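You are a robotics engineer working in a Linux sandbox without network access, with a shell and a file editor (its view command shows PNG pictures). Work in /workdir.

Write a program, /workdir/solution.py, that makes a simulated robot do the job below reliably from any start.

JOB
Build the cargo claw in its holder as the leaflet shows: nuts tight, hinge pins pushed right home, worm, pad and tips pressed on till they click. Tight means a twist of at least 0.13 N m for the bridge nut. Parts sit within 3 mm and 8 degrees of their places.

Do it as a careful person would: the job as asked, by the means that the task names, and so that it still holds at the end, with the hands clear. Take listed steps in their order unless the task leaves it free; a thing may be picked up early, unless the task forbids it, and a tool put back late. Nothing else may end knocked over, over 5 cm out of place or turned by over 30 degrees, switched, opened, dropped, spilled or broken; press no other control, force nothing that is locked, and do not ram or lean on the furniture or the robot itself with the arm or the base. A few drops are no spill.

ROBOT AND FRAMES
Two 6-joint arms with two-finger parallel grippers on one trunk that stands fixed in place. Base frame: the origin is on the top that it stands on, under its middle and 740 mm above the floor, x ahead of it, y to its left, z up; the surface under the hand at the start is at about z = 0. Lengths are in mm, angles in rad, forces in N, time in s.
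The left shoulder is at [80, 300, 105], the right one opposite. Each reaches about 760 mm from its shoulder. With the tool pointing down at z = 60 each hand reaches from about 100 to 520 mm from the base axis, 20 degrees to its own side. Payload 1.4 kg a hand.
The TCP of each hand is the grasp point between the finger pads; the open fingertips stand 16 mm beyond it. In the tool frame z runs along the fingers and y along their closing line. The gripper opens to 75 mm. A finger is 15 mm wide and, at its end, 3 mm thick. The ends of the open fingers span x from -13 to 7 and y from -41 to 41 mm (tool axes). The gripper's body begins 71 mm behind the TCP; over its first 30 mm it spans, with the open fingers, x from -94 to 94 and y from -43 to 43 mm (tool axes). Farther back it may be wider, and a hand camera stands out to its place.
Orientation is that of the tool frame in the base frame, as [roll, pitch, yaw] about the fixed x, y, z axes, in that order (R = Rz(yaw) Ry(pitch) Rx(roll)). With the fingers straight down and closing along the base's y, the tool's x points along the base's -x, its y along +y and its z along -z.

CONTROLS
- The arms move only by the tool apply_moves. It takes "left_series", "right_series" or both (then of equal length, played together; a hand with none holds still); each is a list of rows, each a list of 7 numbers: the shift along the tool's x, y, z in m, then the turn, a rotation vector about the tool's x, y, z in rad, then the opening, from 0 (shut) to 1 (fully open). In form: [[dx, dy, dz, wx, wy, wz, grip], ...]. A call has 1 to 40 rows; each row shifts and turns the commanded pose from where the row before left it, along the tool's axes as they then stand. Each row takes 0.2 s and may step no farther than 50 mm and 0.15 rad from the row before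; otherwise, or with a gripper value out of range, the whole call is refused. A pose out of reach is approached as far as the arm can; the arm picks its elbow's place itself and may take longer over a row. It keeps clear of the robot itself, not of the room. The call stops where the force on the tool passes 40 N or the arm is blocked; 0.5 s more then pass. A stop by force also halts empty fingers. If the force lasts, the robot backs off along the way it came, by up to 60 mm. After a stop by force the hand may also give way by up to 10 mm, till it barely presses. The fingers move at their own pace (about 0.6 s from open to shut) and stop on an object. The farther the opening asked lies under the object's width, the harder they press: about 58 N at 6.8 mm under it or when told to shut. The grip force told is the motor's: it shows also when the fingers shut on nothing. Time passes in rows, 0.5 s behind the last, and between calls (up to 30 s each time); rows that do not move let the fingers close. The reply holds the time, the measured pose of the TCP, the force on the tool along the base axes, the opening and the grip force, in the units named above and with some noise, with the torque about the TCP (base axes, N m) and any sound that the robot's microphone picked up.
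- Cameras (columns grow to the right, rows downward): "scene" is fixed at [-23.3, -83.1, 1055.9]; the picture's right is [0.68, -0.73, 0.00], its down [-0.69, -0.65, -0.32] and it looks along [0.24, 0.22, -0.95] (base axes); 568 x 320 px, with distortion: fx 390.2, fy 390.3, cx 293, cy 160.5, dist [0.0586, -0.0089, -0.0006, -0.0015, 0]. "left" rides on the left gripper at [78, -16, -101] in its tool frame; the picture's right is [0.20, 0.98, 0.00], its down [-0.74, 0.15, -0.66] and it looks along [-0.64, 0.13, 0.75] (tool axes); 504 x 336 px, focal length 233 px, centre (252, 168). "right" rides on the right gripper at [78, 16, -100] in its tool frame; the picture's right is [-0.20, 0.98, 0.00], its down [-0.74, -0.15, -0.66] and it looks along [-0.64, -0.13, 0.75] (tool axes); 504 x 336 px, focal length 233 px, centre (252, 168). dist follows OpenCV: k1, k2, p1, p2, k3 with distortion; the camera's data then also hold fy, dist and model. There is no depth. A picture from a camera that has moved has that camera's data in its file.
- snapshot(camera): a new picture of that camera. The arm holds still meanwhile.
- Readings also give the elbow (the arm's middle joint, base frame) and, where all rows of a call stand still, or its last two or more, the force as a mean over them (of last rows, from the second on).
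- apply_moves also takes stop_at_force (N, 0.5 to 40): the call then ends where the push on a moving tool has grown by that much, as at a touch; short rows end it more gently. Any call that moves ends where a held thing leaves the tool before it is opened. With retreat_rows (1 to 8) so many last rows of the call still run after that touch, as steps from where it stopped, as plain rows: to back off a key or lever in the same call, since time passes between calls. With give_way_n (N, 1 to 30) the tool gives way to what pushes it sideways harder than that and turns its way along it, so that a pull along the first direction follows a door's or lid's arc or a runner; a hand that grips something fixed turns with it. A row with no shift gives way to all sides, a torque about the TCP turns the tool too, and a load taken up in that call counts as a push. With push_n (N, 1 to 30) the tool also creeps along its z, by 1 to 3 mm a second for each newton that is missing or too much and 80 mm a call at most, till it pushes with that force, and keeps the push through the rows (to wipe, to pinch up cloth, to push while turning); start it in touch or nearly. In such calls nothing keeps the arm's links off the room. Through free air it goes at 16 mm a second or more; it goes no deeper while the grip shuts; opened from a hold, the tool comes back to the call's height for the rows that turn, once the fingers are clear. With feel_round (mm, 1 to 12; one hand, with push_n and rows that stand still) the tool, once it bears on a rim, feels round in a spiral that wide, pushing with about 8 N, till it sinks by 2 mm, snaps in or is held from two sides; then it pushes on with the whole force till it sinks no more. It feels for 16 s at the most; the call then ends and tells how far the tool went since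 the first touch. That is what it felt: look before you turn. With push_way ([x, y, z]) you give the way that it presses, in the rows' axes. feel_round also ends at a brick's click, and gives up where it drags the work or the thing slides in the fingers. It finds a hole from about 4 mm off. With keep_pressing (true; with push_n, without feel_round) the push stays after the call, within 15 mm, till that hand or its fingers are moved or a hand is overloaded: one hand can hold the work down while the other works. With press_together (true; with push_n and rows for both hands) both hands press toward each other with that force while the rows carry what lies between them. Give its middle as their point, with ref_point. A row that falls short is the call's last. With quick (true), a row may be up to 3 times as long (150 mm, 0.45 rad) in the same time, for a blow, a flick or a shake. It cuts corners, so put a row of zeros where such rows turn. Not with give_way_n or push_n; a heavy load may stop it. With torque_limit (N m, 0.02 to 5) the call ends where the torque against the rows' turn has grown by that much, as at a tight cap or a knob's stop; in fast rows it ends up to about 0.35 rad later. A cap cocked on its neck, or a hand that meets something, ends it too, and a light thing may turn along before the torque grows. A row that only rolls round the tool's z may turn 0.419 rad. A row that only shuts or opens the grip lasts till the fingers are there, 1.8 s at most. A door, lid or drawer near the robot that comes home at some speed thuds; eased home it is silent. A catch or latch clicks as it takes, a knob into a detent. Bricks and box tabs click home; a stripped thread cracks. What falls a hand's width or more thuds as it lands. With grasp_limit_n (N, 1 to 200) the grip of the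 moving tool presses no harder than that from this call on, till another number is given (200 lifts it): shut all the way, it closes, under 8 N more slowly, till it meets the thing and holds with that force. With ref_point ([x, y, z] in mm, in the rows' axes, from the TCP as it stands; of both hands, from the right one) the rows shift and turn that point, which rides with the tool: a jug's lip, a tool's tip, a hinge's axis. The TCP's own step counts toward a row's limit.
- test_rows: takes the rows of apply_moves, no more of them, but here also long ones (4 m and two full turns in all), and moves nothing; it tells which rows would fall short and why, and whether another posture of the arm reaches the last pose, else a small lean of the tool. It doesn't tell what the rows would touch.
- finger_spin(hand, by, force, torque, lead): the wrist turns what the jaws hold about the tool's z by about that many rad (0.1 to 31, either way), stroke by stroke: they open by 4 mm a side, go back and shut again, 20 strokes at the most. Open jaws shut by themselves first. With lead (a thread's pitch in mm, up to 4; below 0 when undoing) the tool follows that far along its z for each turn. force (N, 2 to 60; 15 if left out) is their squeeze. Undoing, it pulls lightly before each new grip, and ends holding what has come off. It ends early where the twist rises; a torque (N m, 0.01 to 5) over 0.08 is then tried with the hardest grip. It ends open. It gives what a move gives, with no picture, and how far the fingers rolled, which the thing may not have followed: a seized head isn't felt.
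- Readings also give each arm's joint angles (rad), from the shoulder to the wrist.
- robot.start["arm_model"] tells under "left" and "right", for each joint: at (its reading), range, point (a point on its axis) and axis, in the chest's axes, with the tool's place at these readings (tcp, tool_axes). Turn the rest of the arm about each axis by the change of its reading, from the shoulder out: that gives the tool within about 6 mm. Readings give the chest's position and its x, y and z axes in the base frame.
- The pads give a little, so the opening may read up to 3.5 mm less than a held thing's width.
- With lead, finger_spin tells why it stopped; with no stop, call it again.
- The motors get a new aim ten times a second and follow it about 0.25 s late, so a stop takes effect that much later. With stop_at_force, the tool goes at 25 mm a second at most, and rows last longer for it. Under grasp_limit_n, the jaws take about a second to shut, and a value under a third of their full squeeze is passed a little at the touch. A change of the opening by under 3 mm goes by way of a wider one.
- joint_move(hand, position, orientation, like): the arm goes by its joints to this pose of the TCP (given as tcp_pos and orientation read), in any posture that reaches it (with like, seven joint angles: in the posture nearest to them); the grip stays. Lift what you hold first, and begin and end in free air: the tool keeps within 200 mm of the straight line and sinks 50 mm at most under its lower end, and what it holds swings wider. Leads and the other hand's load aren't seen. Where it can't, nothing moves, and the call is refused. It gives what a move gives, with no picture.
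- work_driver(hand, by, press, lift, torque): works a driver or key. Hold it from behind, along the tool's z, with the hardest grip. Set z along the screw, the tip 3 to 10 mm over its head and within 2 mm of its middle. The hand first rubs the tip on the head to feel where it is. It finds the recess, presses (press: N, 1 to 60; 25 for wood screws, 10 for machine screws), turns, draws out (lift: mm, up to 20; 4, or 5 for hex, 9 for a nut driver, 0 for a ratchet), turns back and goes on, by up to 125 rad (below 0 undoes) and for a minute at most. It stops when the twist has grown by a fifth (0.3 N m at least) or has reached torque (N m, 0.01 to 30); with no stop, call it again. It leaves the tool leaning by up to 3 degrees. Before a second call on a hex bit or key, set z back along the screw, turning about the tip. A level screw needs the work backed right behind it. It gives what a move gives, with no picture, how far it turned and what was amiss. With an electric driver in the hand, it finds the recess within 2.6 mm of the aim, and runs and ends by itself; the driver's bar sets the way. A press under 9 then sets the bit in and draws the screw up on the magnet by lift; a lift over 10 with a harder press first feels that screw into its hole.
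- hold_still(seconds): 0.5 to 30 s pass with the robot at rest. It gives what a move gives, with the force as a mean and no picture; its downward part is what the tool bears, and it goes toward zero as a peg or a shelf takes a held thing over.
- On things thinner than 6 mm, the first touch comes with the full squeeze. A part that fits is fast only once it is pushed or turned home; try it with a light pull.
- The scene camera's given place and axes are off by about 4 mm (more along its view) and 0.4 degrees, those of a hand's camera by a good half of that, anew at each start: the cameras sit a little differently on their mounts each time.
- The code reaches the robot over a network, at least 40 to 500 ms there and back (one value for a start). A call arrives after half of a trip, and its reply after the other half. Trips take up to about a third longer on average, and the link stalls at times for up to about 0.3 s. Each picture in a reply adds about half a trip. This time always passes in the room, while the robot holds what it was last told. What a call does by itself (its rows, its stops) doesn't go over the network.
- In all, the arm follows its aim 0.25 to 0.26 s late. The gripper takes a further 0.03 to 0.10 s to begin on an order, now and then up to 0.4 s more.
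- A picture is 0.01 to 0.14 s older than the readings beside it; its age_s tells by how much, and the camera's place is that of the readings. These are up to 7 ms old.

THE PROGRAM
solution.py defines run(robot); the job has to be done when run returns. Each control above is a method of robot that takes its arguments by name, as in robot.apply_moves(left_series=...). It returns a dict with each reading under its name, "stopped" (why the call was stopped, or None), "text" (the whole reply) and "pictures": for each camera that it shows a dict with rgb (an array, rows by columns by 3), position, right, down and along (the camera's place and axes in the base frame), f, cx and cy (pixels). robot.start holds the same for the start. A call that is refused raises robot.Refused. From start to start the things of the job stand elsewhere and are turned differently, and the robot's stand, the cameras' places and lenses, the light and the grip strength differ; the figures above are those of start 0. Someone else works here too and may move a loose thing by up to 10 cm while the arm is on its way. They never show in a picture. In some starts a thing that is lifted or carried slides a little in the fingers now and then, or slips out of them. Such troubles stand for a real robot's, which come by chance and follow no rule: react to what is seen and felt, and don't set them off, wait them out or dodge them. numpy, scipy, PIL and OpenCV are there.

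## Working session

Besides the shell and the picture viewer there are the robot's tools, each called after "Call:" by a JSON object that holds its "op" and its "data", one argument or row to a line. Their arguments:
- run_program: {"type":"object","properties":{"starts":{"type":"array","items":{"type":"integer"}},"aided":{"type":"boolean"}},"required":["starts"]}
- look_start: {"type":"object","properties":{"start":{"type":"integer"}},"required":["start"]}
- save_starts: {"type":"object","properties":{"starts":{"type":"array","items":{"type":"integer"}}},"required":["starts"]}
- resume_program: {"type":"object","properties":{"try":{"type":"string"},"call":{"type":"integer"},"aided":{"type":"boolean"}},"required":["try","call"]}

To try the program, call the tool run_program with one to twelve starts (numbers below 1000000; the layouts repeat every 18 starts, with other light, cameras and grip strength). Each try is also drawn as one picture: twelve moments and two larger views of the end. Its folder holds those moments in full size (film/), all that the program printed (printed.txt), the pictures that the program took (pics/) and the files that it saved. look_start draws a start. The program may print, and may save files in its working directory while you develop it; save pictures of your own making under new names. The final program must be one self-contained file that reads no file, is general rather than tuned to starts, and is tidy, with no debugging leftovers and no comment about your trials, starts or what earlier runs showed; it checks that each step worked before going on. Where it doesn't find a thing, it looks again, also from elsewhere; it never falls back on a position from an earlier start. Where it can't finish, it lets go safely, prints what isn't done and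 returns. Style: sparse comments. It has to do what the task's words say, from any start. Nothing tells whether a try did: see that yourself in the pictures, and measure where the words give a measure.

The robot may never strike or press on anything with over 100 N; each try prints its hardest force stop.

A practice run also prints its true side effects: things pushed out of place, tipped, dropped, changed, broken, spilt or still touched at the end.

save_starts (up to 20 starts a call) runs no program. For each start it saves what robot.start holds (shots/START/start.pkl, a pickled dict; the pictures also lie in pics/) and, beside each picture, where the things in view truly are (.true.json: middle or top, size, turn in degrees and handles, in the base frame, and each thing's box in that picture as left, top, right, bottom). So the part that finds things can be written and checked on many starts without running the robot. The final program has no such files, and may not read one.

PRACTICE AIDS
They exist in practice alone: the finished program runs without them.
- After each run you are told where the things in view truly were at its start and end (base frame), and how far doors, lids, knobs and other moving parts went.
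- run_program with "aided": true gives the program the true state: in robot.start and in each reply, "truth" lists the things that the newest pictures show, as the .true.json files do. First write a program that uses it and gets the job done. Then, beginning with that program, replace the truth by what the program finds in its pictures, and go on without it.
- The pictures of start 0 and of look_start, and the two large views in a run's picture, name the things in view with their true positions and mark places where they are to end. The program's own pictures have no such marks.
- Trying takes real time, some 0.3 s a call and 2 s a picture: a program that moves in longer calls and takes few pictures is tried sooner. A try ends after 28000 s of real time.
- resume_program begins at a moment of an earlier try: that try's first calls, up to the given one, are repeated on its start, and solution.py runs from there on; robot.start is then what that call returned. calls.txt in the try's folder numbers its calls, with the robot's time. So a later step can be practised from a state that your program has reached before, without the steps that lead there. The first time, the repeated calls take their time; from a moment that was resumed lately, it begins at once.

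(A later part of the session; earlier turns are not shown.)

View /workdir/v/a.png

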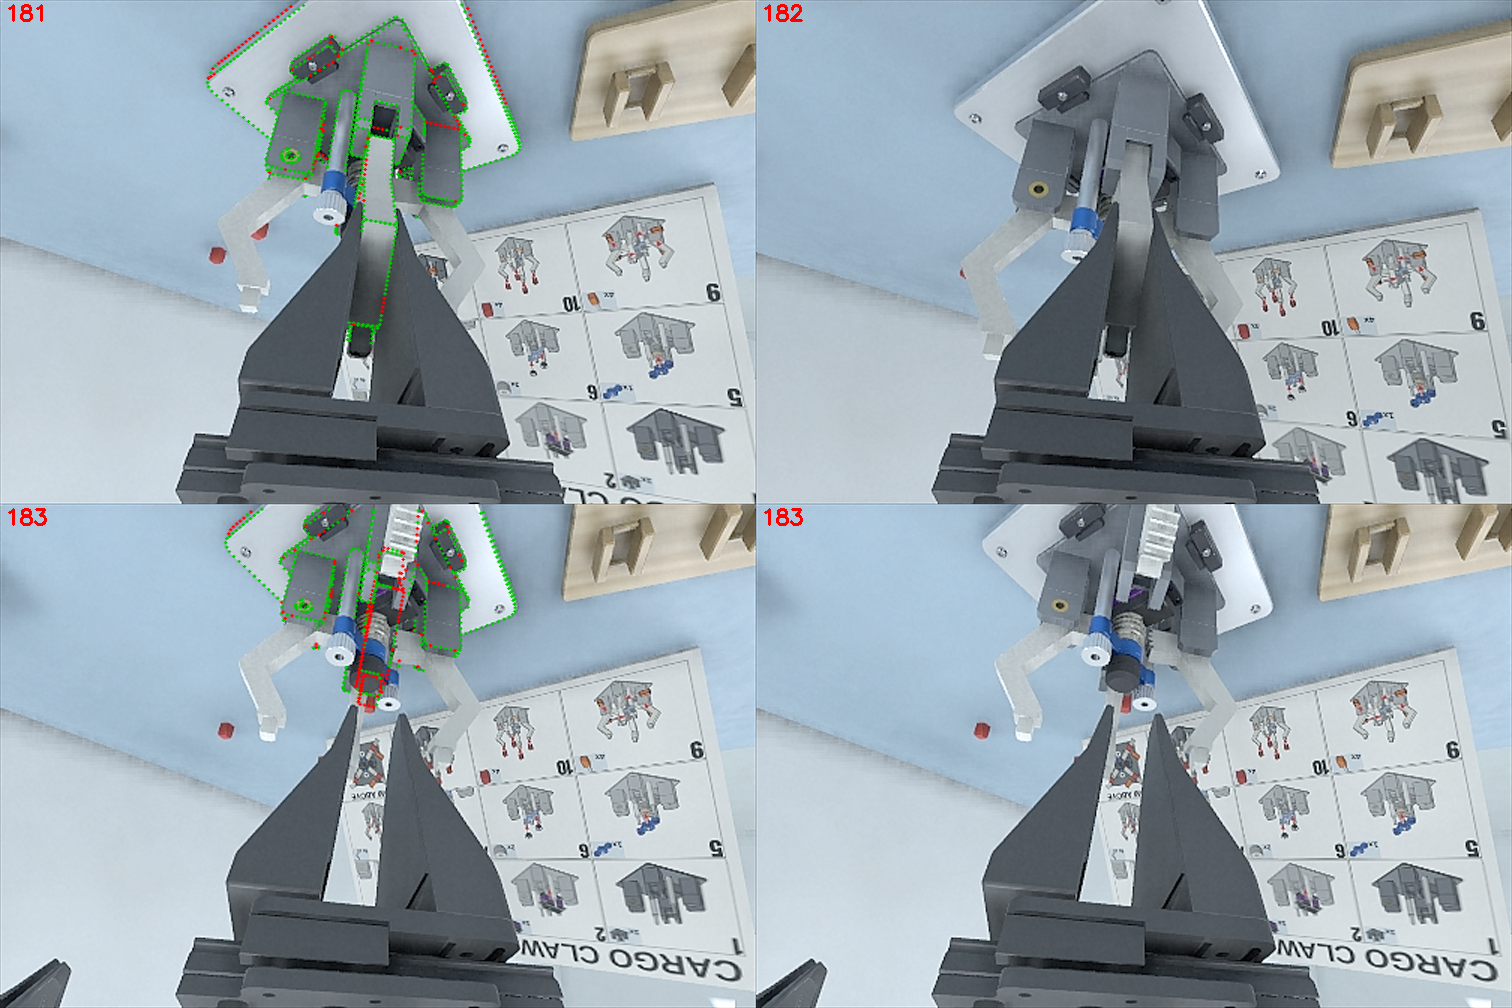

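```bash
cd /workdir; for s in 41 44; do grep -n "released.*finger False" -B 32 -A 8 runs/023_start$s/log.txt | grep -v -E "nudge|align " | cut -c1-190; echo; done; cat src/h_bench.py
```

```text
481-  aligned 1082 1 [-0.52 -0.04  7.33] [0. 0.] ['true [293. -48. 112.] yaw -136.0 z [60.0, 163.0]']
482-      advance [ 0.  20.5  0.   0.   0.   0. ] [ 0.5 21.4  1.4 -6.6 -1.8 -0.8]
483-  pressed True [-0.72 -0.61  0.76] [-0.2  0.1  0.6] False
484-  pressed True [-0.19 -0.87 -1.23] [0.5 0.4 2.5] False
485-  pressed False [-1.94 -0.89  0.24] [0.5 0.3 4.7] False
486-    #109 finger:0.62/1.6 holder:0.65/2.1 [ 8.76 -0.18 58.03]
487-  bearing [-0.08 -0.41 -0.97] [1.26 0.38 0.54] [4044.4 1629.1  991.4   90.     1.4] ['true [293. -49. 101.] yaw -136.0 z [51.0, 152.0]']
488-  learnt [-0.04 -0.27 -0.99]
489-  check 0.76 0.72 1.2
490-    #110 finger:0.76/2.4 holder:0.67/2.8 
491-  released 1092 finger True [ 0.03 -0.18 -0.03  0.49  0.84  0.13] ['true [293. -48. 102.] yaw -136.0 z [51.0, 152.0]']
492-CHECKPOINT 580 1092.5 cpu 69
493-  costs [[40.0, 2.9], [40.0, 2.9]]
494-  relay [ 8.1  5.6 21.5 21.5 21.5  6.3  inf  inf  inf  inf  9.4]
495-  travel right [18.253384069367677]
496-MOVE 1104 finger left 5.6 [380. 196.  60.] -> [146. -24.   1.] lean 5 [11.  0. 42.] [ 0.    0.   74.57]
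497-  travel left [15.392193911252075]
498-    #111 finger:0.71/0.5 
499-    #112 finger:0.75/0.8 
501-  closing [-0.78 -0.75 -0.26 -0.1  -0.85 -0.  ] ['true [379. 195.  61.] yaw 3.0 z [10.0, 111.0]']
502-  closed 11.2 51.5 [-0.6  0.4  0.2]
503-    #113 finger:0.75/1.6 [13.22 -0.22 40.48]
504-  carry 3.2 [-1.22  0.23  1.55  1.33 -0.11 -1.72] 10 20.0 [ 0.    0.   75.13]
505-  travel left [10.0, 20.0, 5.0]
506-    #114 finger:0.57/1.2 holder:0.59/2.1 [11.62 -0.09 46.24]
507-    slid True [ 1.63  0.2  -5.21  0.47 -4.98  0.83] [np.float64(0.5), np.float64(0.54), np.float64(0.57)]
508-      advance [  0.   23.8   0.    0.    0.  -17.1] [ -0.3  14.   -0.7   0.8  -0.5 -10.8]
509-  down [-0.41 -1.04  0.74] [-0.1  1.5  4. ]
510-    #115 finger:0.41/3.9! finger:0.31/3.4! holder:0.58/1.5 
511:  released 1136 finger False [0. 0. 0. 0. 0. 0.] []
512-CHECKPOINT 605 1136.4 cpu 78
513-  travel left [17.055521119682975]
514-  slots [ 0.   -0.06 -0.06]
515-  spot #116 [189.72   0.57  -1.4 ] True False
516-  travel left [20.0]
517-  glimpse #117 1 [183.01  -3.26  17.67]
518-  travel left [7.603407599257296]
519-  glimpse #118 2 [180.71  -4.79  20.81]

652-MOVE 1369 finger left 2.3 [400. 385.  61.] -> [359. 101.  52.] lean 20 [17.  0. 51.] [ 0.    0.   66.46]
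653-  travel left [10.984186738562428]
654-    #138 finger:0.67/1.2 
655-    #139 finger:0.79/1.2 
659-  closing [ 1.06  0.56  0.93 -0.26 -0.24  0.08] ['true [399. 384.  61.] yaw 31.0 z [10.0, 111.0]']
660-  closed 11.2 50.2 [-0.9 -0.5  0.4]
661-    #140 finger:0.77/2.8 [33.92 -0.07 42.21]
662-  carry 2.8 [-0.6   0.2   1.18  1.35  0.09  0.2 ] 55.5 10.0 [ 0.    0.   66.17]
663-  travel left [10.0, 10.0]
664-    #141 finger:0.69/3.7 holder:0.77/3.2 [35.6   0.02 48.2 ]
665-    slid True [-3.89 -0.45 -3.13  0.18 -1.29  0.34] [np.float64(0.54), np.float64(0.69), np.float64(0.68)]
669-    #142 finger:0.68/3.2 holder:0.74/2.0 [34.48  0.11 49.19]
673-  aligned 1408 0 [ 2.21  0.25 24.06] [0. 0.] ['true [359.  97. 129.] yaw -45.0 z [77.0, 181.0]']
674-      advance [ 0.  21.4  0.   0.   0.   0. ] [-0.2 22.4  3.7 -2.9  1.8  0.8]
675-  pressed True [ 1.28 -0.25 16.26] [-0.4  1.   0.2] False
676-  pressed True [-0.32  0.06  7.98] [ 1.5 -1.8  1.2] False
677-  pressed False [1.04 0.99 3.09] [1.5 0.2 4.5] False
678-  pressed False [-0.22  0.38  1.86] [-0.3  0.6  3.8] False
679-    #143 finger:0.72/2.6 holder:0.76/1.3 [34.78  0.15 48.98]
680-  bearing [-0.27  0.17  2.3 ] [1.55 0.45 1.08] [1551.8  582.7  341.2   12.8    6.1] ['true [357. 101. 107.] yaw -46.0 z [55.0, 159.0]']
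681-  learnt [-0.05  0.11  2.16]
682-  check 0.30 0.20 -10.7
683-    #144 finger:0.30/3.0! holder:0.63/1.7 
684:  released 1421 finger False [0. 0. 0. 0. 0. 0.] ['true [340. 117. 101.] yaw -47.0 z [41.0, 160.0]']
685-CHECKPOINT 718 1421.4 cpu 124
686-DONE 1421 fingers
687-  costs [[40.0, 40.0, 40.0, 40.0], [4.1, 2.4, 4.0, 2.9], [3.9, 2.5, 3.5, 3.0], [40.0, 40.0, 40.0, 40.0]]
688-  relay [ 8.5  8.3 12.1 12.1 12.3  7.1  6.9  inf  inf  inf  inf]
689-MOVE 1421 pin left 6.9 [163. 235.   6.] -> [155.   5.   6.] lean 0 [-14.    0.    3.8] [ 0.   0.  16.9]
690-  travel left [20.0, 5.0]
691-    #145 pin:0.80/0.4 
692-    #146 pin:0.81/0.7 

# ---------------------------------------------------------------- looking about

STANCES = np.array([turn_z(way) @ turn_y(-tilt) @ pointing(roll - way, 0) for tilt in (0, 15, 30, 45, 60)
                    for way in range(0, 360, 30 if tilt else 360) for roll in range(0, 360, 20)])
CELLS = np.moveaxis(np.mgrid[0:900:10, -1000:1000:10, 0:1][..., 0], 0, -1) + np.array([5.0, 5, 0])
NEAR, AJAR = 430, 12


class Bench:
    """The two arms, and what they know of the table."""

    def __init__(self, robot):
        self.robot, self.belief, self.rng = robot, Belief(), np.random.default_rng(1)
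        self.arms = [Arm(robot, name, self.belief) for name in ("left", "right")]
        self.things, self.ghosts, self.active, self.hands, self.sought = [], [], None, self.arms, PARTS
        self.seen, self.table, self.wood = np.zeros((3, *CELLS.shape[:2]), bool)
        sides = [arm.tool()[1, 3] for arm in self.arms]
        self.ends = [min(sides[1] - 90, -NEAR), max(sides[0] + 90, NEAR)]

    def all(self, kind):
        return [thing for thing in self.things if thing.kind is kind]

    def loose(self, kind):
        return [thing for thing in self.all(kind) if thing.parent is None]

    def footprints(self):
        """The cells that known things stand on."""
        cells = np.zeros(self.table.shape, np.uint8)
        for thing in self.things:
            if thing.parent is None:
                V = apply(thing.pose(), thing.shape.V)[:, 1::-1] - CELLS[0, 0, 1::-1]
                cv2.fillConvexPoly(cells, cv2.convexHull(np.int32(V / 10 + 0.5)), 1)
        return cells > 0

    def surroundings(self):
        """Solids that stand for the trunk, the arms' feet and all that has not been seen to be bare table."""
        solids = [rod(53, 0, 60), rod(42, 0, 105), box(-300, 24, -24, 24, 0, 1000)]
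        solids += [V + arm.link.base for arm in self.arms for V in (rod(40, 0, 105), box(-42, 42, -106, 106, 0, 24))]
        solids += [box(-300, 900, -1000, self.ends[0], 0, 1000), box(-300, 900, self.ends[1], 1000, 0, 1000)]
        if not (self.all(HOLDER) and self.all(RACK)):
            solids.append(box(150, NEAR, -1000, 1000, 0, 112))
        elif len(self.all(FINGER)) < FINGER.count:
            solids.append(apply(self.all(RACK)[0].pose(), box(-36, 36, -98, 98, 0, 112)))
        free = grown(grown(self.table | (CELLS[..., 0] < NEAR) | grown(self.footprints(), 2), 4), -4)
        fronts = 10 * np.argmin(np.vstack([free[:, ::2] & free[:, 1::2], np.zeros(100, bool)]), axis=0)
        # Behind the holder stands the leaflet, which leans back.
        edges = {y: (x, any(abs(y - holder.centre()[1]) < 220 for holder in self.all(HOLDER)))
                 for x, y in zip(fronts, range(-1000, 1000, 20))}
        for (x, leans), rows in itertools.groupby(edges, edges.get):
            rows = list(rows)
            steps = [(x + 0.55 * z, z + 20) for z in range(0, 241, 15)] if leans else [(x, 255)]
            solids += [box(front, 900, rows[0], rows[-1] + 20, 0, top) for front, top in steps]
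        return solids

    def terrain(self, arm, without=None, coming=()):
        """What an arm must keep clear of, less one thing and with some (kind, pose) that are not there yet.
        Ghosts mark where parts that are being looked for were last seen."""
        items = [(thing.kind, thing.pose()) for thing in self.things if thing not in (without, arm.held)]
        items += [*coming, *self.ghosts]
        solids = [apply(T, V) for kind, T in items if kind is not FINGER for V, _ in kind.shape.solids]
        other = self.arms[arm is self.arms[0]]
        q = self.parked(other)
        links = other.link.points(q)[1:, None] + rod(45, -45, 0)[::3]
        solids += [apply(other.tool(q), hand_points(AJAR)), links.reshape(-1, 3), rod(70, 0, 170) + other.link.base]
        return Terrain(self.surroundings() + solids, [T for kind, T in items if kind is FINGER])

    def load_points(self, arm, width):
        points = hand_points(width)[::2]
        return np.vstack([points, apply(arm.held.local(), arm.held.kind.points)]) if arm.held else points

    def parked(self, arm):
        return np.array([0.15 * np.sign(arm.link.base[1]), -0.45, 1.25, 1.6, 0, 0])

    def use(self, arm):
        """Parks the arm that worked last, if it is not this one."""
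        if self.active not in (None, arm):
            self.travel(self.active, self.parked(self.active), AJAR)
        if arm not in (None, self.active):
            arm.sync(arm.q)
        self.active = arm

    def travel(self, arm, goal, opening=None):
        self.use(arm)
        terrain, points = self.terrain(arm), self.load_points(arm, max(arm.width, opening or 0))
        legs = terrain.route(arm, goal, points, self.rng)
        if not legs:
            # The hand may stand closer to something than a route is allowed to come.
            back = arm.line(moved(arm.tool(), 20 * unit(UP - arm.tool()[:3, 2])))
            if arm.link.room(back).min() > -0.03 and terrain.around(arm, arm.q[None], points)[0] < 5:
                arm.follow(back, 35)
            legs = terrain.route(arm, goal, points, self.rng)
        if not legs:
            raise Setback("there is no free way")
        log("  travel", arm.name, [float(c) for _, c in legs])  #dev
        for k, (q, clear) in enumerate(legs):
            late = k == 0 and len(legs) > 1 and clear < 20
            if not arm.follow([q], np.interp(clear, [2.5, 20], [70, 220]), None if late else opening, 0):
                raise Setback("the arm was stopped on its way")
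        arm.sync(arm.aim)

    def wake(self):
        """Raises both hands, and lets each camera learn its mount from the sight of its jaws."""
        for arm in self.arms:
            rise = arm.link.solve(moved(arm.link.pose(arm.q), 70 * UP))
            parked = self.parked(arm)
            arm.follow([arm.within_limits(rise), np.r_[rise[0], parked[1:]]], rest=0)
            arm.follow([parked], rest=4)
            for opening in (arm.WIDEST, 40, AJAR):
                arm.wait(2, opening)
                View(arm, self.things).measure_jaws()

    def look(self, arm):
        """Takes a picture and learns what it shows of the table."""
        view = View(arm, self.things)
        view.study(self.sought)
        eye = view.arm.camera()[0]
        P = apply(inv(eye), CELLS.reshape(-1, 3)).reshape(CELLS.shape)
        uv, covered, far = view.pic.project(P), view.covered(), norm(P, axis=2)
        shown = view.pic.inside(uv) & (P[..., 2] > 0) & (far < 1.75 * eye[2, 3])
        u, v = np.round(uv[shown]).astype(int).T
        self.table[shown] |= ~covered[v, u] & (view.pic.tints[v, u] == 0)
        self.wood[shown] |= grown(RACK.key[view.pic.tints] & ~covered, -2)[v, u]
        if view.sure() or not self.all(HOLDER):
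            plain = ~grown(view.covered(()), 12)[v, u] & view.pic.inside(uv[shown], 18)
            self.seen[shown] |= plain & (far[shown] < 470) & (far[shown] > 1.05 * eye[2, 3])
        rows = CELLS[0, self.table[:60].sum(0) > 8, 1].tolist()
        self.ends = [min([self.ends[0], *rows]), max([self.ends[1], *rows])]
        return view

    def look_at(self, point, distance, arms=None, unlike=()):
        """Looks at a point from above, if possible not from the directions in unlike. Returns the view, or None."""
        choices = []
        for arm in arms or self.hands:
            spot = apply(arm.lens, distance * unit([0, -0.32, 1]))
            poses = frame(STANCES[:, :3, :3], point - STANCES[:, :3, :3] @ spot)
            Q = arm.joints_for(poses)
            keep = arm.link.room(Q) > 0.08
            keep[keep] = self.terrain(arm).around(arm, Q[keep], self.load_points(arm, arm.width), 3) >= 20
            for q, eye in zip(Q[keep], poses[keep] @ arm.lens):
                sight = unit(point - eye[:3, 3])
                cost = (angle(sight, -UP) / 30) ** 2 + 0.5 * norm((q - arm.q) * [1, 1, 1, 1, 1, 0.5]) + abs(q[4]) / 2
                cost += 1.5 * (arm is not self.active) + sum(max(0, 4 - angle(sight, old) / 10) for old in unlike)
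                choices.append((cost, arm, q, sight))
        if not choices:
            return None
        _, arm, q, sight = min(choices, key=lambda choice: choice[0])
        try:
            self.travel(arm, q, None if arm.held else AJAR)
        except Setback as setback:  #dev
            log("NOVIEW", setback)  #dev
            return None  #dev
        except Setback:
            return None
        view = self.look(arm)
        view.sight = sight
        return view

    def views_over(self, centre, looks=40):
        """Views of the unseen table, outward from centre."""
        reach, off = np.min([norm(CELLS - arm.link.base, axis=2) for arm in self.hands], 0), norm((CELLS - centre)[..., :2], axis=2)
        within = (reach < 640) & (reach > 90) & (norm(CELLS, axis=2) > 60) & (CELLS[..., 0] < 640) & (off < 700)
        prior = within / (1 + (off / 300) ** 2) * np.where(abs(CELLS[..., 0] - 270) < 190, 1, 0.2)
        aimed = np.zeros_like(self.seen)
        while looks:
            wanted = ~self.seen * (CELLS[..., 1] > self.ends[0] - 60) * (CELLS[..., 1] < self.ends[1] + 60)
            wanted = prior * (wanted + 30 * self.wood * (not self.all(RACK)))
            gain = cv2.GaussianBlur(wanted, (0, 0), 8, borderType=cv2.BORDER_CONSTANT) * (wanted > 0) * ~aimed
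            if gain.max() < 0.002:
                return
            spot = CELLS.reshape(-1, 3)[gain.argmax()]
            aimed |= norm(CELLS - spot, axis=2) < 60
            view = next(self.views_round(spot, (310, 400, 230)), None)
            log("search", spot, bool(view), "%.3f" % gain.max(), len(self.things))  #dev
            if view:
                looks -= 1
                yield view

    def views_round(self, point, distances, arms=None):
        """Views of a point from one side after another."""
        sights = []
        for distance in distances:
            if view := self.look_at(point, distance, arms, sights):
                sights.append(view.sight)
                yield view

    def look_for(self, kinds, views):
        """Takes views until all things of some kinds are known. Tells whether they are."""
        return any(all(len(self.all(kind)) >= kind.count for kind in kinds) for _ in itertools.chain([None], views))

    def survey(self):
        """Finds the holder and the rack, gauges both arms on the holder, then finds the parts."""
        self.seen[:] = False
        if not self.look_for((HOLDER, RACK), self.views_over(np.array([300.0, 0, 0]))):
            raise Setback("the holder or the rack was not found")
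        self.seen[:] = False
        self.holder, self.rack = self.all(HOLDER)[0], self.all(RACK)[0]
        self.hands = [arm for arm in sorted(self.arms, key=lambda arm: arm is not self.active)
                      if len(list(self.views_round(self.holder.centre(), (200, 260, 200), [arm]))) > 1]
        self.look_for([FINGER], self.views_round(self.rack.centre(), (290, 250, 330, 290)))
        self.look_for(PARTS, self.views_over(self.holder.centre()))

    def examine(self, first, spot):
        """Looks from several sides at a spot in a glimpse, and adds the part that lies there, if any."""
        kind, first.spot, spot, glimpses = first.kind, spot, spot.copy(), []
        for count, view in enumerate(self.views_round(spot, (210, 170, 170, 200, 180, 260))):
            glimpse = Glimpse(view, kind, self.things)
            if glimpse.focus([first] + glimpses):
                glimpses.append(glimpse)
                spot[:] = meeting([first] + glimpses)
            log("  glimpse #%d" % (len(RECORD) - 1), len(glimpses), spot)  #dev
            if len(glimpses) == 3 or count - len(glimpses) > 2 * bool(glimpses):
                break
        rating, W = fallen_pose(kind, glimpses) if len(glimpses) > 1 else (0, None)
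        if rating > 0.62 and len(self.all(kind)) < kind.count:
            on_foot = kind.stands(W) and apply(W, kind.shape.V)[:, 2].min() < 4.5
            W = kind.stood(W) if on_foot else W
            self.things.append(Thing(self.belief, kind, W, lying(kind, W, 2, 3) if on_foot else kind.about_middle(1.2, 3)))
            log("FOUND %.0f" % self.robot.clock, kind.name, "%.2f" % rating, on_foot, apply(W, kind.middle), W[:3, 2], W[:3, 0], tell(self, self.things[-1]))  #dev

    def inspections(self, kind, near):
        """Looks over the table, outward from near, and examines each patch that may be a part of a kind.
        The holder has many light and dark patches of its own; they come last."""
        tried, later = [], []
        for view in itertools.chain(self.views_round(near * [1, 1, 0], (280, 330)), self.views_over(near, 16)):
            glimpse = Glimpse(view, kind, self.things)
            for spot in sorted(glimpse.spots(), key=lambda spot: norm(spot - near)):
                cell = tuple(np.clip((spot - CELLS[0, 0])[:2] / 10, 0, np.subtract(CELLS.shape[:2], 1)).astype(int))
                on_table = spot[0] < NEAR or grown(self.table, 3)[cell]
                on_robot = min(norm((spot - base)[:2]) for base in (0, *(arm.link.base for arm in self.arms))) < 72
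                log("  spot #%d" % (len(RECORD) - 1), spot, on_table, on_robot)  #dev
                if on_table and not on_robot and spot[2] < 170 and all(norm(spot - old) > 30 for old in tried):
                    tried.append(spot)
                    if norm((spot - self.holder.centre())[:2]) < 75 and (kind.key & tint_set("light dark")).any():
                        later += [(glimpse, spot)] * (len(later) < 8)
                    elif len(tried) - len(later) <= 12:
                        yield self.examine(glimpse, spot)
            yield
        yield from itertools.starmap(self.examine, later)

    def recover(self, kind, near):
        """Looks for missing parts, however they may lie."""
        self.seen[:], self.sought = False, ()
        try:
            self.look_for([kind], self.inspections(kind, near))
        finally:
            self.sought = PARTS
```

```bash
cd /workdir; cat src/f_world.py src/f_zfallen.py
```

```text
# ---------------------------------------------------------------- where the things are

WIDE, NARROW = 14, 7


def lying(kind, T, mm, deg, sink=0.01):
    """Covariance of a thing that rests at T and is unsure in its place and heading alone."""
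    A = adjoint(frame(T[:3, :3].T))
    return A @ spread([mm, mm, sink], [0.01, 0.01, 0.01 if kind.round and abs(T[2, 2]) > 0.9 else deg]) @ A.T


class Thing:
    """A shape with an uncertain pose on the table, on another thing or in a hand."""

    def __init__(self, belief, kind, T, cov):
        self.belief, self.kind, self.block = belief, kind, belief.add(0, 0)
        self.shape, self.middle, self.radius = kind.shape, kind.middle, kind.radius
        self.seat = self.width = self.hold = self.grip = self.exit = None
        self.score, self.shown, self.suspect, self.gap = 1, 0, False, WIDE
        self.put(None, T, cov)

    def put(self, parent, T, cov):
        self.parent, self.origin = parent, T
        self.belief.reset(self.block, cov)

    def local(self):
        return self.origin @ twist(self.belief.x[self.block])

    def place(self):
        """The pose, and its world twist per change of the belief."""
        W, G = self.parent.place() if self.parent else (np.eye(4), np.zeros((6, len(self.belief.x))))
        W = W @ self.local()
        G[:, self.block] = adjoint(W)
        return W, G

    def centre(self):
        return apply(self.pose(), self.middle)

    def pose(self):
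        if self.parent is None:
            return self.local()
        return (self.parent.tool() if isinstance(self.parent, Arm) else self.parent.pose()) @ self.local()


class View:
    """A fresh picture of a hand camera, in which things can be measured."""

    def __init__(self, arm, things, pic=None):
        self.arm, self.things, self.belief = arm, things, arm.belief
        self.pic = pic or arm.snapshot()
        FITS.clear()  #dev

    def hand(self):
        T = inv(self.arm.lens_pose())
        return [(PALM, T)] + [(JAWS[s], T @ shift(0, s * self.arm.width / 2)) for s in JAWS]

    def others(self, thing, T):
        """The hand, and the things that lie before or behind the one at T."""
        eye, items = inv(self.arm.camera()[0]), self.hand()
        P = apply(T, thing.middle)
        for other in self.things:
            if other is not thing:
                U = eye @ other.pose()
                Q = apply(U, other.middle)
                if rad(angle(P, Q)) < 1.2 * (thing.radius / norm(P) + other.radius / norm(Q)) + 0.05:
                    items.append((other.shape, U))
        return items

    def blur(self, thing, T):
        """Covariance of what a model's flaws make of a fitted pose; depth is the least sure."""
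        P = apply(T, thing.middle)
        along, scale = T[:3, :3].T @ unit(P), norm(P) / self.pic.f
        cov = spread(0.15 * scale + 0.03, np.degrees(0.2 * scale / thing.radius))
        cov[:3, :3] += np.outer(along, along) * ((0.8 if thing.kind in PARTS else 0.12) * scale * norm(P) / thing.radius) ** 2
        A = adjoint(shift(*thing.middle))
        return A @ cov @ A.T

    def haze(self, part, T):
        """Covariance for what one picture hardly tells of a small part: its distance, and its tilt toward the camera."""
        P, A, cov = apply(T, part.middle), adjoint(shift(*part.middle)), np.zeros((6, 6))
        along = np.outer(*[unit(P) @ T[:3, :3]] * 2)
        cov[:3, :3], cov[3:, 3:] = along * (norm(P) / 12) ** 2, (np.eye(3) - along) * (2.5 * norm(P) / self.pic.f / part.radius) ** 2
        return A @ cov @ A.T

    def fit(self, thing, slack=0):
        """Fits a thing about where it is believed to be, give or take a further covariance."""
        (C, eye), (W, G) = self.arm.camera(), thing.place()
        H, T = adjoint(inv(W)) @ (G - eye), inv(C) @ W
        cov, P = H @ self.belief.P @ H.T + self.blur(thing, T) + slack, apply(T, thing.middle)
        J = (np.eye(3) - np.outer(unit(P), unit(P))) @ T[:3, :3] @ np.c_[np.eye(3), -skew(thing.middle)]
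        reach = 3 * np.sqrt(np.linalg.eigvalsh(J @ cov @ J.T)[-1]) * self.pic.f / max(P[2], 30)
        step = self.pic.spacing(thing, T)
        if reach > 5:
            fit = search_fit(self.pic, thing.shape, T, cov, self.others(thing, T), min(reach, 60), step=step)
        else:
            fit = Fit(self.pic, thing.shape, T, cov, self.others(thing, T), step=step)
        fit.H, fit.change = H, untwist(inv(T) @ fit.T)
        fit.before = cov + self.haze(thing, T) * (thing.kind in PARTS)
        fit.shown, fit.tinted, _, _, fit.bare = self.likeness(thing.kind, fit.T, self.others(thing, fit.T))
        fit.alike = fit.count > 15 and (fit.tinted > 0.5 or (fit.score > 0.55 and fit.bare < 0.35))
        return fit

    def take(self, fit):
        """Learns from a fit; the less so, the farther the linear model has had to stretch."""
        stretch = min(0.3, 2 * norm(fit.change[3:]) + norm(fit.change[:3]) / 300)
        after = inv(inv(fit.before) + fit.info)
        self.belief.absorb(fit.H, fit.before, after @ np.linalg.solve(fit.cov, fit.change), after + stretch ** 2 * (fit.before - after))
        return stretch

    def measure(self, thing, score=0.45, surprise=6.0, again=True):
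        """Fits a thing and, if the fit is good, learns from it."""
        fit = self.fit(thing)
        fit.good = fit.alike and fit.score > score and fit.surprise < surprise
        if again: FITS.append((thing, fit))  #dev
        if fit.good and self.take(fit) > 0.08 and again:
            self.measure(thing, score, surprise, False)
        return fit

    def take_bearings(self, thing):
        """Measures a fixed thing. Where that is not as expected, the arm has given way."""
        fit = self.measure(thing, surprise=3.5)
        if fit.alike and not fit.good:
            self.belief.loosen(self.arm.drift, np.diag((2.5 * self.arm.DRIFT) ** 2))
            self.belief.loosen(self.arm.flex, np.diag(self.arm.FLEX ** 2))
            self.measure(thing, 0.48, 5)

    def measure_jaws(self):
        """Learns from the sight of the jaws' blades how the camera sits on the hand."""
        blades = Shape([s for side in JAWS for s in placed(shift(0, side * self.arm.width / 2), JAWS[side].solids[:4])])
        T, H = inv(self.arm.lens_pose()), np.zeros((6, len(self.belief.x)))
        H[:, self.arm.mount] = -adjoint(inv(T))
        cov = H @ self.belief.P @ H.T + spread(0.15, 0.1)
        fit = search_fit(self.pic, blades, T, cov, [(PALM, T)], 14)
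        if fit.score > 0.45 and fit.surprise < 6:
            self.belief.absorb(H, cov, untwist(inv(T) @ fit.T), fit.cov)
        return fit

    def sees(self, thing, margin=0):
        P = apply(inv(self.arm.camera()[0]) @ thing.pose(), thing.middle)
        return 40 < P[2] and norm(P) < 560 and self.pic.inside(self.pic.project(P), -margin * thing.radius * self.pic.f / P[2])

    def covered(self, things=None):
        """The pixels that the hand and the known things account for."""
        eye, mask = inv(self.arm.camera()[0]), np.zeros(self.pic.rgb.shape[:2], np.uint8)
        for shape, T in self.hand() + [(thing.shape, eye @ thing.pose()) for thing in (self.things if things is None else things)]:
            for V, _ in shape.solids:
                P = apply(T, V)
                if P[:, 2].min() > 20:
                    cv2.fillConvexPoly(mask, cv2.convexHull(np.round(self.pic.project(P)).astype(np.int32)), 1)
        return grown(mask, 2)

    def likeness(self, kind, T, others=(), covered=None):
        """How much of a thing at T is in sight, how much of that has its tints, how much of its surroundings
        is table, the middle of its leading tints, and how much of its place is table."""
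        P = apply(T, kind.shape.V)
        grid = self.pic.window(P)
        if grid.size < 18 or P[:, 2].min() < 20:
            return 0, 0, 0, None, 0
        rays, (u, v) = self.pic.rays(grid.reshape(-1, 2)), np.moveaxis(grid, -1, 0)
        depth, solid, _ = kind.shape.cast(T, rays)
        body, material = np.isfinite(depth).reshape(u.shape), kind.shape.material[solid].reshape(u.shape)
        plain = (first_hits(others, rays)[0] >= depth).reshape(u.shape) if covered is None else ~covered[v, u]
        tint, core, ring = self.pic.tints[v, u], grown(body, -1) & plain, grown(body, 3) & ~grown(body, 1) & plain
        leading = body & plain & (SHOWS[material] & kind.key).any(-1) & ~SHOWS[material, 0]
        if not core.any() or not leading.any():
            return 0, 0, 0, None, 0
        shown = (body & plain).sum() / body.sum() * self.pic.inside(self.pic.project(P), 0).mean()
        clean, bare = (tint[ring] == 0).sum() / (ring.sum() + 1), (tint[core] == 0).mean()
        return shown, SHOWS[material, tint][core].mean(), clean, grid[leading].mean(0), bare

    def ground(self, uv, height):
        """The point at some height that a pixel shows."""
        C = self.arm.camera()[0]
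        ray = C[:3, :3] @ self.pic.rays(np.asarray(uv, float))
        return C[:3, 3] + ray * (height - C[2, 3]) / min(ray[2], -0.05)

    def patches(self, kind, covered):
        """Middles of the unexplained patches that have a kind's tints and about its size."""
        mask = grown(grown(kind.key[self.pic.tints] & ~covered, -1), 1)
        _, _, boxes, middles = cv2.connectedComponentsWithStats(mask.astype(np.uint8))
        eye = self.arm.camera()[0][:3, 3]
        for (_, _, width, height, area), uv in zip(boxes[1:], middles[1:]):
            spot = self.ground(uv, 10)
            scale = norm(spot - eye) / self.pic.f / norm(self.pic.rays(uv))
            if norm(spot - eye) < min(520, 2 * eye[2]) and spot[0] > -40 and area > 15:
                if 0.3 < np.sqrt(area) * scale / kind.radius and max(width, height) * scale / kind.radius < 3.6:
                    yield uv

    def doubt(self, W):
        """Covariance of the camera's pose, as it shows in a thing at W."""
        H = adjoint(inv(W)) @ self.arm.camera()[1]
        return H @ self.belief.P @ H.T

    def guesses(self, kind, uv, covered):
        """The best fits of a kind, in any of its ways of lying, to the patch at uv."""
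        C, rough = self.arm.camera()[0], []
        for rest in kind.rests:
            middle = apply(rest, kind.middle)
            W = moved(rest, self.ground(uv, middle[2]) - middle)
            for last in (False, False, True)[kind in PARTS:]:
                shown, tinted, clean, at, _ = self.likeness(kind, inv(C) @ W, covered=covered)
                if at is not None and not last:
                    W = moved(W, self.ground(uv, middle[2]) - self.ground(at, middle[2]))
            rough.append((tinted * clean * (shown > 0.4), W))
        for rating, W in sorted(rough, key=lambda pair: -pair[0])[:3]:
            if rating > 0.3:
                probe, T = Thing(Belief(), kind, W, 0), inv(C) @ W
                cov = lying(kind, W, 3 + kind.radius / 6, 10, 1) + self.doubt(W)
                fit = search_fit(self.pic, kind.shape, T, cov, self.others(probe, T), 5 + kind.radius / 6, step=self.pic.spacing(probe, T))
                shown, tinted, clean = self.likeness(kind, fit.T, covered=covered)[:3]
                if shown > 0.6 and fit.count > 18 and fit.score > 0.55 and fit.score * tinted * clean > (0.5 if kind in PARTS else 0.36):
                    found, middle = C @ fit.T, apply(W, kind.middle)
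                    turn = rot(UP * rotvec(found[:3, :3] @ W[:3, :3].T)) @ W[:3, :3]
                    spot = self.ground(self.pic.project(apply(fit.T, kind.middle)), middle[2])
                    yield fit.score * tinted * clean, kind, frame(turn, spot - turn @ kind.middle)

    def adopt(self, kind, W):
        """Adds a thing at W if the picture bears it out."""
        thing = Thing(self.belief, kind, W, lying(kind, W, 15, 5))
        if self.measure(thing, 0.55, 4.5).good:
            self.things[:] = [old for old in self.things
                              if old.parent or norm(old.centre() - thing.centre()) > 0.5 * min(kind.radius, old.radius)]
            self.things.append(thing)

    def discover(self, kinds, near=None):
        covered, eye = self.covered(), inv(self.arm.camera()[0])
        found = [guess for kind in kinds for uv in self.patches(kind, covered)
                 if near is None or norm(self.ground(uv, 10) - near) < 640 for guess in self.guesses(kind, uv, covered)]
        taken = []
        for _, kind, W in sorted(found, key=lambda guess: -guess[0]):
            P = apply(eye @ W, kind.middle)
            if all(rad(angle(P, other)) > 0.8 * radius / norm(other) for other, radius in taken):
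                taken.append((P, kind.radius))
                self.adopt(kind, W)

    def count_slots(self, rack):
        """A rack that was partly hidden is easily mistaken by one slot; moves it along if it then fits better."""
        origin, ratings = rack.origin, {}
        for step in (0, -SLOT_STEP, SLOT_STEP):
            rack.origin = origin @ shift(0, step)
            fit = self.fit(rack, spread([0.5, 1, 0.01], 0.1) * bool(step))
            ratings[step] = fit.score * fit.tinted * fit.alike - 0.06 * bool(step)
        log("  slots", np.round(list(ratings.values()), 2))  #dev
        rack.origin = origin @ shift(0, max(ratings, key=ratings.get))

    def discover_fingers(self, rack):
        if self.sees(rack) and sum(thing.kind is FINGER for thing in self.things) < FINGER.count:
            self.count_slots(rack)
        for slot in SLOTS:
            poses = rack.pose() @ slot @ RACK.turns
            probes = [Thing(self.belief, FINGER, W, lying(FINGER, W, 1.5, 1.5, 0.2) + spread(0.01, 1)) for W in poses
                      if not any(old.kind is FINGER and norm(old.pose()[:3, 3] - W[:3, 3]) < 20 for old in self.things)]
            fits = [(self.fit(probe), probe) for probe in probes if self.sees(probe)]
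            fit, probe = max(fits, key=lambda pair: pair[0].score * pair[0].tinted, default=(None, None))
            if fit and fit.shown > 0.6 and fit.score > 0.5 and fit.tinted > 0.7:
                self.take(fit)
                self.things.append(probe)

    def find_spline(self, servo):
        """A servo looks much the same from both ends; turns it round if its brass spline shows at the other one."""
        uv = self.pic.project(apply(inv(self.arm.camera()[0]) @ servo.pose() @ [np.eye(4), END_FOR_END], SPLINE))
        u, v = np.moveaxis(np.clip(uv + 0.5, 0, self.pic.size - 1).astype(int), -1, 0)
        here, there = grown(tint_set("brass")[self.pic.tints], 1)[v, u].mean(1)
        if there > here + 0.4 and (self.pic.inside(uv) & ~self.covered(())[v, u]).mean() > 0.85:
            log("  servo turned round", here, there)  #dev
            W = servo.pose() @ END_FOR_END
            servo.put(None, W, lying(SERVO, W, 3, 3))
            self.measure(servo)

    def study(self, kinds):
        """Measures the known things in sight, forgets loose ones that are gone, and adds new ones of some kinds."""
        for thing in sorted(self.things, key=lambda thing: -thing.radius):
            if thing.parent is None and self.sees(thing, thing.kind not in PARTS) and (thing.kind not in PARTS or self.sure()):
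                fit = self.measure(thing)
                if thing.kind in PARTS and not fit.good and fit.shown > 0.75 and fit.bare > 0.5:
                    self.things.remove(thing)
        for kind in (HOLDER, RACK):
            if not any(thing.kind is kind for thing in self.things):
                self.discover([kind])
        for thing in list(self.things):
            if thing.kind is RACK and self.sure():
                self.discover_fingers(thing)
            if thing.kind is HOLDER and self.sure():
                self.discover(kinds, thing.centre())
        for thing in self.things:
            if thing.kind is SERVO and thing.parent is None and SERVO.stands(thing.pose()) and self.sees(thing):
                self.find_spline(thing)

    def sure(self):
        """Whether the camera's tilt is known well enough to tell small things apart by their places."""
        return np.trace(self.doubt(np.eye(4))[3:5, 3:5]) < rad(1.2) ** 2
# ---------------------------------------------------------------- parts that have fallen

class Glimpse:
    """A kept picture, and those of its pixels that may show a kind and that the hand and some things do not explain."""

    def __init__(self, view, kind, things):
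        self.pic, self.kind, self.camera = view.pic, kind, view.arm.camera()[0]
        self.scene = view.hand() + [(thing.shape, inv(self.camera) @ thing.pose()) for thing in things]
        width, height = self.pic.size
        rays = self.pic.rays(np.moveaxis(np.mgrid[0:height:2, 0:width:2][::-1], 0, -1).reshape(-1, 2) + 0.5)
        hits = [first_hits(self.scene, some) for some in np.array_split(rays, 12)]
        depth, _, _, material, _ = (np.concatenate(column) for column in zip(*hits))
        depth = np.minimum(depth, self.camera[2, 3] / np.maximum(-rays @ self.camera[2, :3], 0.05))
        self.depth, material = (np.kron(a.reshape(-1, (width + 1) // 2), np.ones((2, 2), int))[:height, :width]
                                for a in (depth, material))
        tints = SHOWS[kind.shape.material[kind.shape.material != MATERIAL["hole"]]].any(0)
        odd = np.array([(self.pic.tints == tint) & ~grown(SHOWS[material, tint], 3) for tint in range(1, len(tints))])
        self.odd, self.foreign = grown(grown(odd[tints[1:]].any(0), -1), 1), odd[~tints[1:]].any(0)
        self.shows, self.eye = tints[self.pic.tints], self.camera[:3, 3]

    def spots(self):
        """About where the odd patches of the kind's leading tints and size lie, unless foreign things surround them."""
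        leading = self.odd & self.kind.key[self.pic.tints]
        count, labels = cv2.connectedComponents(grown(leading, 3).astype(np.uint8))
        for label in range(1, count):
            v, u = np.nonzero((labels == label) & leading)
            uv, depth = np.c_[u, v], np.percentile(self.depth[v, u], 70) - 8
            size, P = depth / self.pic.f / self.kind.radius, self.pic.rays(uv.mean(0)) * depth
            if 60 < norm(P) < 520 and len(u) > max(15, 0.06 / size ** 2) and np.ptp(uv, axis=0).max() * size < 3.2:
                if self.foreign[grown(labels == label, 4) & (labels != label)].mean() < 0.5:
                    yield apply(self.camera, P)

    def aside(self, places, spot):
        """How far some places lie from the line of sight of a spot."""
        return norm(np.cross(places - self.eye, unit(spot - self.eye)), axis=1)

    def focus(self, earlier):
        """Settles on the patch whose line of sight best meets those of earlier glimpses. Tells whether there is one."""
        last, nearer = earlier[-1], np.arange(-30, 130, 4)
        places = last.spot + nearer[:, None] * unit(last.eye - last.spot)
        doubt = abs(nearer) / 10 + sum(one.aside(places, one.spot) for one in earlier)
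        misses = lambda spot: doubt - doubt.min() + self.aside(places, spot)
        spot = min(self.spots(), key=lambda spot: misses(spot).min(), default=None)
        if spot is None or misses(spot).min() > 16 + self.kind.radius / 2:
            return False
        self.spot = self.eye + unit(spot - self.eye) * norm(places[misses(spot).argmin()] - self.eye)
        P, pixels = apply(inv(self.camera), self.spot), np.argwhere(self.odd)[:, ::-1]
        self.pixels = pixels[norm(pixels - self.pic.project(P), axis=1) < (1.3 * self.kind.radius + 3) * self.pic.f / P[2]]
        v, u = distance_transform_edt(~grown(self.shows, 1), return_distances=False, return_indices=True)
        self.ways_in = np.stack([u - np.arange(u.shape[1]), v - np.arange(len(v))[:, None]], -1)
        return len(self.pixels) > 10

    def misfit(self, X, material):
        """How badly each of many sets of points covers the patch, in mm, and the shift that would help."""
        P = apply(inv(self.camera), X).astype(np.float32)
        uv, scale = self.pic.project(P).astype(np.float32), P[:, :1, 2:] / self.pic.f
        u, v = np.moveaxis(np.clip(uv + 0.5, 0, self.pic.size - 1).astype(int), -1, 0)
        strays = self.ways_in[v, u] * scale * (self.pic.inside(uv) & (P[..., 2] < self.depth[v, u] + 6))[..., None]
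        pixels = self.pixels[::len(self.pixels) // 50 + 1]
        unlike = np.float32(1e5) * ~SHOWS[material, self.pic.tints[pixels[:, 1:], pixels[:, :1]]]
        nearest = ((uv * uv).sum(-1)[:, None] - np.float32(2 * pixels) @ np.swapaxes(uv, 1, 2) + unlike).argmin(-1)
        bare = (pixels - np.take_along_axis(uv, nearest[..., None], 1)) * scale
        steps = np.stack([(some / np.maximum(norm(some, axis=2, keepdims=True) / 10, 1)).mean(1) for some in (strays, bare)])
        return sum(np.minimum(norm(some, axis=2), 10).mean(1) for some in (strays, bare)), steps.sum(0) @ self.camera[:3, :2].T

    def overlap(self, W):
        """The share of the patch and of the kind at W that agree."""
        T, (u, v) = inv(self.camera) @ W, self.pixels.T
        depth, solid, _ = self.kind.shape.cast(T, self.pic.rays(self.pixels))
        agreed = (np.isfinite(depth) & SHOWS[self.kind.shape.material[solid], self.pic.tints[v, u]]).sum()
        grid = self.pic.window(apply(T, self.kind.shape.V), 1e5).reshape(-1, 2)
        (depth, solid, _), (u, v) = self.kind.shape.cast(T, self.pic.rays(grid)), grid.T
        wrong = ((depth < self.depth[v, u] + 6) & ~SHOWS[self.kind.shape.material[solid], self.pic.tints[v, u]]).sum()
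        return agreed / (len(self.pixels) + wrong)


def meeting(glimpses):
    """The point nearest to the lines of sight of the patches of some glimpses."""
    weights = [1.03 * np.eye(3) - np.outer(*[unit(one.spot - one.eye)] * 2) for one in glimpses]
    return np.linalg.solve(sum(weights), sum(W @ one.spot for W, one in zip(weights, glimpses)))


def rough_poses(kind, glimpses, count=16):
    """The poses, in any attitude, that best cover the patches of some glimpses."""
    ups = []
    for tilt, way in itertools.product(range(0, 91 if kind is BUSH else 181, 30), range(0, 360, 30)):
        R = (turn_y(tilt) @ turn_z(way))[:3, :3]
        if all(((R @ kind.turns[:, :3, :3])[:, 2] @ other[2]).max() < 0.99 for other in ups):
            ups.append(R)
    R = np.array([spin(2, rad(heading)) @ up for up in ups for heading in range(0, 360, 20)
                  if heading < kind.period or abs(up[2, 2]) < 0.99])
    skins = [(surface([solid], kind.radius / 4), MATERIAL[solid[1]]) for solid in kind.shape.solids if solid[1] != "hole"]
    points, material = np.vstack([X for X, _ in skins]), np.concatenate([[m] * len(X) for X, m in skins])
    W = frame(R, meeting(glimpses) - R @ points.mean(0))
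    for keep in (2000, 2000, 600, 300, 100, 100, 100, count):
        costs, shifts = zip(*(one.misfit(apply(W, points), material) for one in glimpses))
        W = moved(W, 1.5 * np.mean(shifts, 0))[np.argsort(sum(costs))[:keep]]
    return W


def fine_pose(kind, glimpses, W):
    """Fits a pose to the edges in one glimpse after another. Returns a rating of it, and the pose."""
    cov = kind.about_middle(4, 12)
    for reach in (7, 3):
        scores = []
        for one in glimpses:
            T = inv(one.camera) @ W
            fit = search_fit(one.pic, kind.shape, T, cov, one.scene, reach, step=one.pic.spacing(kind, T))
            if fit.count > 15 and fit.score > 0.3:
                W, cov = one.camera @ fit.T, fit.cov + kind.about_middle(0.8, 2.5)
            scores.append(fit.score if fit.count > 15 else 0.4)
    low = apply(W, kind.shape.V)[:, 2].min() - TABLE
    likely = 0.04 * (kind.stands(W) and abs(low) < 2) - 0.02 * max(-3 - low, 0)
    log("    fallen %.2f %.2f" % (np.mean(scores), np.mean([one.overlap(W) for one in glimpses])), apply(W, kind.middle), W[:3, 2], W[:3, 0], "low %.1f" % low)  #dev
    return 0.7 * np.mean(scores) + 0.3 * np.mean([one.overlap(W) for one in glimpses]) + likely, W


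def fallen_pose(kind, glimpses):
    """The best rating of a pose in some glimpses, and that pose. The likeliest one is also tried end for end."""
    rated = [fine_pose(kind, glimpses, W) for W in rough_poses(kind, glimpses)]
    best = lambda: max(rated, key=lambda pair: pair[0])
    flips = [shift(*kind.middle) @ turn @ shift(*-kind.middle) for turn in (turn_x(180), turn_y(180), turn_z(180))]
    rated += [fine_pose(kind, glimpses, best()[1] @ flip) for flip in flips if kind is not BUSH]
    return best()
```

```bash
cd /workdir; ls runs | grep -E "start(8|26|44)$" | tr '\n' ' '; for d in runs/*_start8 runs/*_start26; do [ -f $d/log.txt ] && grep -E "^MOVE [0-9]+ pin" $d/log.txt | sed "s|^|$d |" | sed -E 's/ +/ /g' | cut -c1-150; done | tail -24; cat t40.py
```

```text
009_start8 010_start8 016_start8 017_start8 021_start26 022_start26 023_start44 runs/017_start8 MOVE 257 pin left 3.6 [161. 192. 6.] -> [303. 176. 64.] lean 5 [-14. 0. 3.8] [ 0. 0. 17.48]
runs/017_start8 MOVE 316 pin left 8.4 [162. 236. 6.] -> [125. 105. 6.] lean 30 [-14. 0. 3.8] [ 0. 0. 18.15]
runs/017_start8 MOVE 360 pin left 2.8 [122. 102. 6.] -> [368. 157. 64.] lean 5 [-21. 0. 3.8] [ 0. 0. 17.65]
runs/021_start26 MOVE 993 pin left 9.9 [164. 234. 6.] -> [225. -35. 6.] lean 25 [-14. 0. 3.8] [ 0. 0. 17.82]
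runs/021_start26 MOVE 1030 pin left 3.4 [226. -34. 6.] -> [368. 154. 64.] lean 0 [-21. 0. 3.8] [ 0. 0. 16.9]
import sys; ARG=sys.argv[1:]; sys.argv=sys.argv[:1]
from fake import *
import fake
exec(open('fake2.py').read().split("def recover")[0].split("SEAT={}")[1])
lib.log=lambda *a:None
for run,f,n in (('021_start26','bench653.pkl',8),('021_start22','bench1061.pkl',4)):
    B=fake.B=undump(f'runs/{run}/{f}',Sim(n)); B.shunned=[]; B.ghosts=[]
    for a in B.arms: a.held=None; a.read=lambda r:None; a.send([B.parked(a)],12)
    S=seats_of(B)['pin']
    for part in B.loose(PIN):
        t=time.time(); m=B.next_move(part,S[0]); print(run,part.centre().round(),'%.1f'%m.cost,m.arm and m.arm.name,m.width,m.seat and m.seat.pose()[:3,3].round(),m.arm and apply(m.hold,PINCH),'%.0fs'%(time.time()-t),flush=True)
```

```bash
cd /workdir; grep -h -A9 -E "^MOVE [0-9]+ pin.*\[-0.4 " runs/0[12]*_*/log.txt | grep -E "MOVE|closed|SETB" | sed -E 's/ +/ /g' | cut -c1-150 | head; cat fake.py | head -70; cat sub.py
```

```text
MOVE 1490 pin left 11.1 [151. 364. 6.] -> [125. 125. 6.] lean 10 [-0.4 0. 3. ] [ 0. 0. 18.22]
SETBACK 1517 the arm was stopped on its way
SETBACK 1517 the pin cannot be reached
MOVE 1124 pin left 12.9 [168. 252. 6.] -> [125. 105. 6.] lean 15 [-0.4 0. 3. ] [ 0. 0. 18.4]
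 closed 46.0 51.6 [ 0.4 0.1 -1. ]
MOVE 1141 pin left 12.6 [154. 367. 6.] -> [155. 75. 6.] lean 10 [-0.4 0. 3. ] [ 0. 0. 18.22]
SETBACK 1169 the arm was stopped on its way
MOVE 1169 pin left 13.3 [154. 367. 6.] -> [185. -75. 6.] lean 30 [14. 0. 3.6] [ 0. 0. 18.05]
"offline check of planning logic: perfect arm, no pictures"
import lib
from lib import *
import traceback,resource
RNG=np.random.default_rng(0)
class Sim:
    class Refused(Exception): pass
    def __init__(s,n): s.start=Fake(n).start; s.clock=0; s.truth=None; s.calls=0
    def test_rows(s,**k): return dict(text='every row is in reach')
CUR=dict(seat=None,stop=0,nut=0)
def fake_send(a,aims,opening=None,**o):
    a.opening=a.opening if opening is None else opening
    aims=a.spaced(aims); a.robot.clock+=0.2*len(aims)+0.8; a.clock=a.robot.clock; a.aim=aims[-1]; a.note(a.link.pose(a.aim)); a.force=np.zeros(3); a.moment=np.zeros(3)
    seat=CUR['seat']
    if a.held and seat:
        off=B.offset(a.held,seat)
        if norm(off[:2])<12:
            if off[2]>CUR['stop']+1.5 and CUR.get('hit'): CUR.update(stop=0,hit=False)
            if off[2]<CUR['stop']:
                a.note(a.link.pose(a.joints_for(moved(a.tool(),seat.way()*(off[2]-CUR['stop']))))); a.force=-5*seat.way(); CUR['hit']=True
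                if CUR['stop']==0 and seat.clicks: a.clicked=True
    if a.opening==0:
        a.width=B.mv.width-1
        if not a.held:
            CUR['nut']+=len(aims)
            if CUR['nut']>290: a.moment[2]=0.3
    else: a.width=a.opening
    a.squeeze=58*(a.opening==0)
    return True
class F: shown=1; good=True; score=.8; surprise=0; alike=True; tinted=1; count=99; change=np.zeros(6)
class FV:
    def __init__(s,arm,things): s.arm=arm; arm.robot.clock+=0.5
    def measure(s,t,*a,**k): FITS.append((t,F)); return F
    def sees(s,*a): return True
    def fit(s,*a): return F
    def take(s,*a): pass
    take_bearings=take
def push(a,f,p,rows=3): a.send([a.joints_for(moved(a.tool(),unit(f)*1.2))]*4)
osf,osk=Arm.strain_for,Handler.skid
def sk(b,a,s):
    Arm.strain_for=osf; r=osk(b,a,s); Arm.strain_for=lambda a,*k:np.zeros(6); print('   skid',a.name,a.q.round(1),r.round(1),(a.choose(moved(a.tool(),3*s.way()),apply(a.held.local(),s.nose),leeway(s.way(),.5,.5,1.5,1.5))*2500).round()); return r
Handler.skid=sk
Arm.push=push; Arm.rock=lambda a,f,s,p,t=0:a.send([a.aim]*19); Arm.strain_for=lambda a,*k:np.zeros(6)
Arm.send=fake_send; Arm.shut=lambda a,n=0:a.wait(2,0); Arm.sync=lambda a,q:None; Arm.lead=lambda a,c,q:0*c
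Bench.recover=lambda b,k,n:None
lib.View=FV; lib.show=lambda *a:None; Bench.look=lambda b,arm:FV(arm,[])
KEEP=("MOVE","SETBACK","TIGHTEN","POKE")+tuple(sys.argv[2:])
lib.log=lambda *a:print(*a) if str(a[0]).startswith(KEEP) else None
oa=Handler.approach
def approach(b,m,o): b.mv=m; CUR.update(seat=None,nut=0); oa(b,m,o)
Handler.approach=approach
oc=Handler.carry
def carry(b,arm,seat): CUR['seat']=None; s=oc(b,arm,seat); CUR.update(seat=seat,stop=(seat.gate.depth if seat.gate else 0)*(RNG.random()<0.3),hit=False); return s
Handler.carry=carry
om=Job.measure_pins
def mp(b,pins):
    om(b,pins)
    for p in pins:
        if getattr(p,'m',0): p.origin=p.seat.T
        p.m=1
Job.measure_pins=mp
L=pickle.load(open('/workdir/layouts.pkl','rb'))
def setup(n):
    global B
    B=Job(Sim(n)); things,B.table,e=L[n]; B.ends=[min(e[0],-430),max(e[1],430)]; B.seen[:]=True
    for a in B.arms: a.lens=inv(a.link.pose(a.q))@camera_pose(B.robot.start['pictures'][a.name]); a.read=lambda r:None; a.send([B.parked(a)],12)
    for k,T in things: B.things.append(Thing(B.belief,KINDS[k],T,spread(1,1)))
    B.holder,B.rack=B.all(HOLDER)[0],B.all(RACK)[0]
    B.belief.P*=0.003
    return B
def sub(f,a,b,n=1):
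    s=open(f).read(); assert s.count(a)==n,(f,a,s.count(a)); open(f,'w').write(s.replace(a,b))
```

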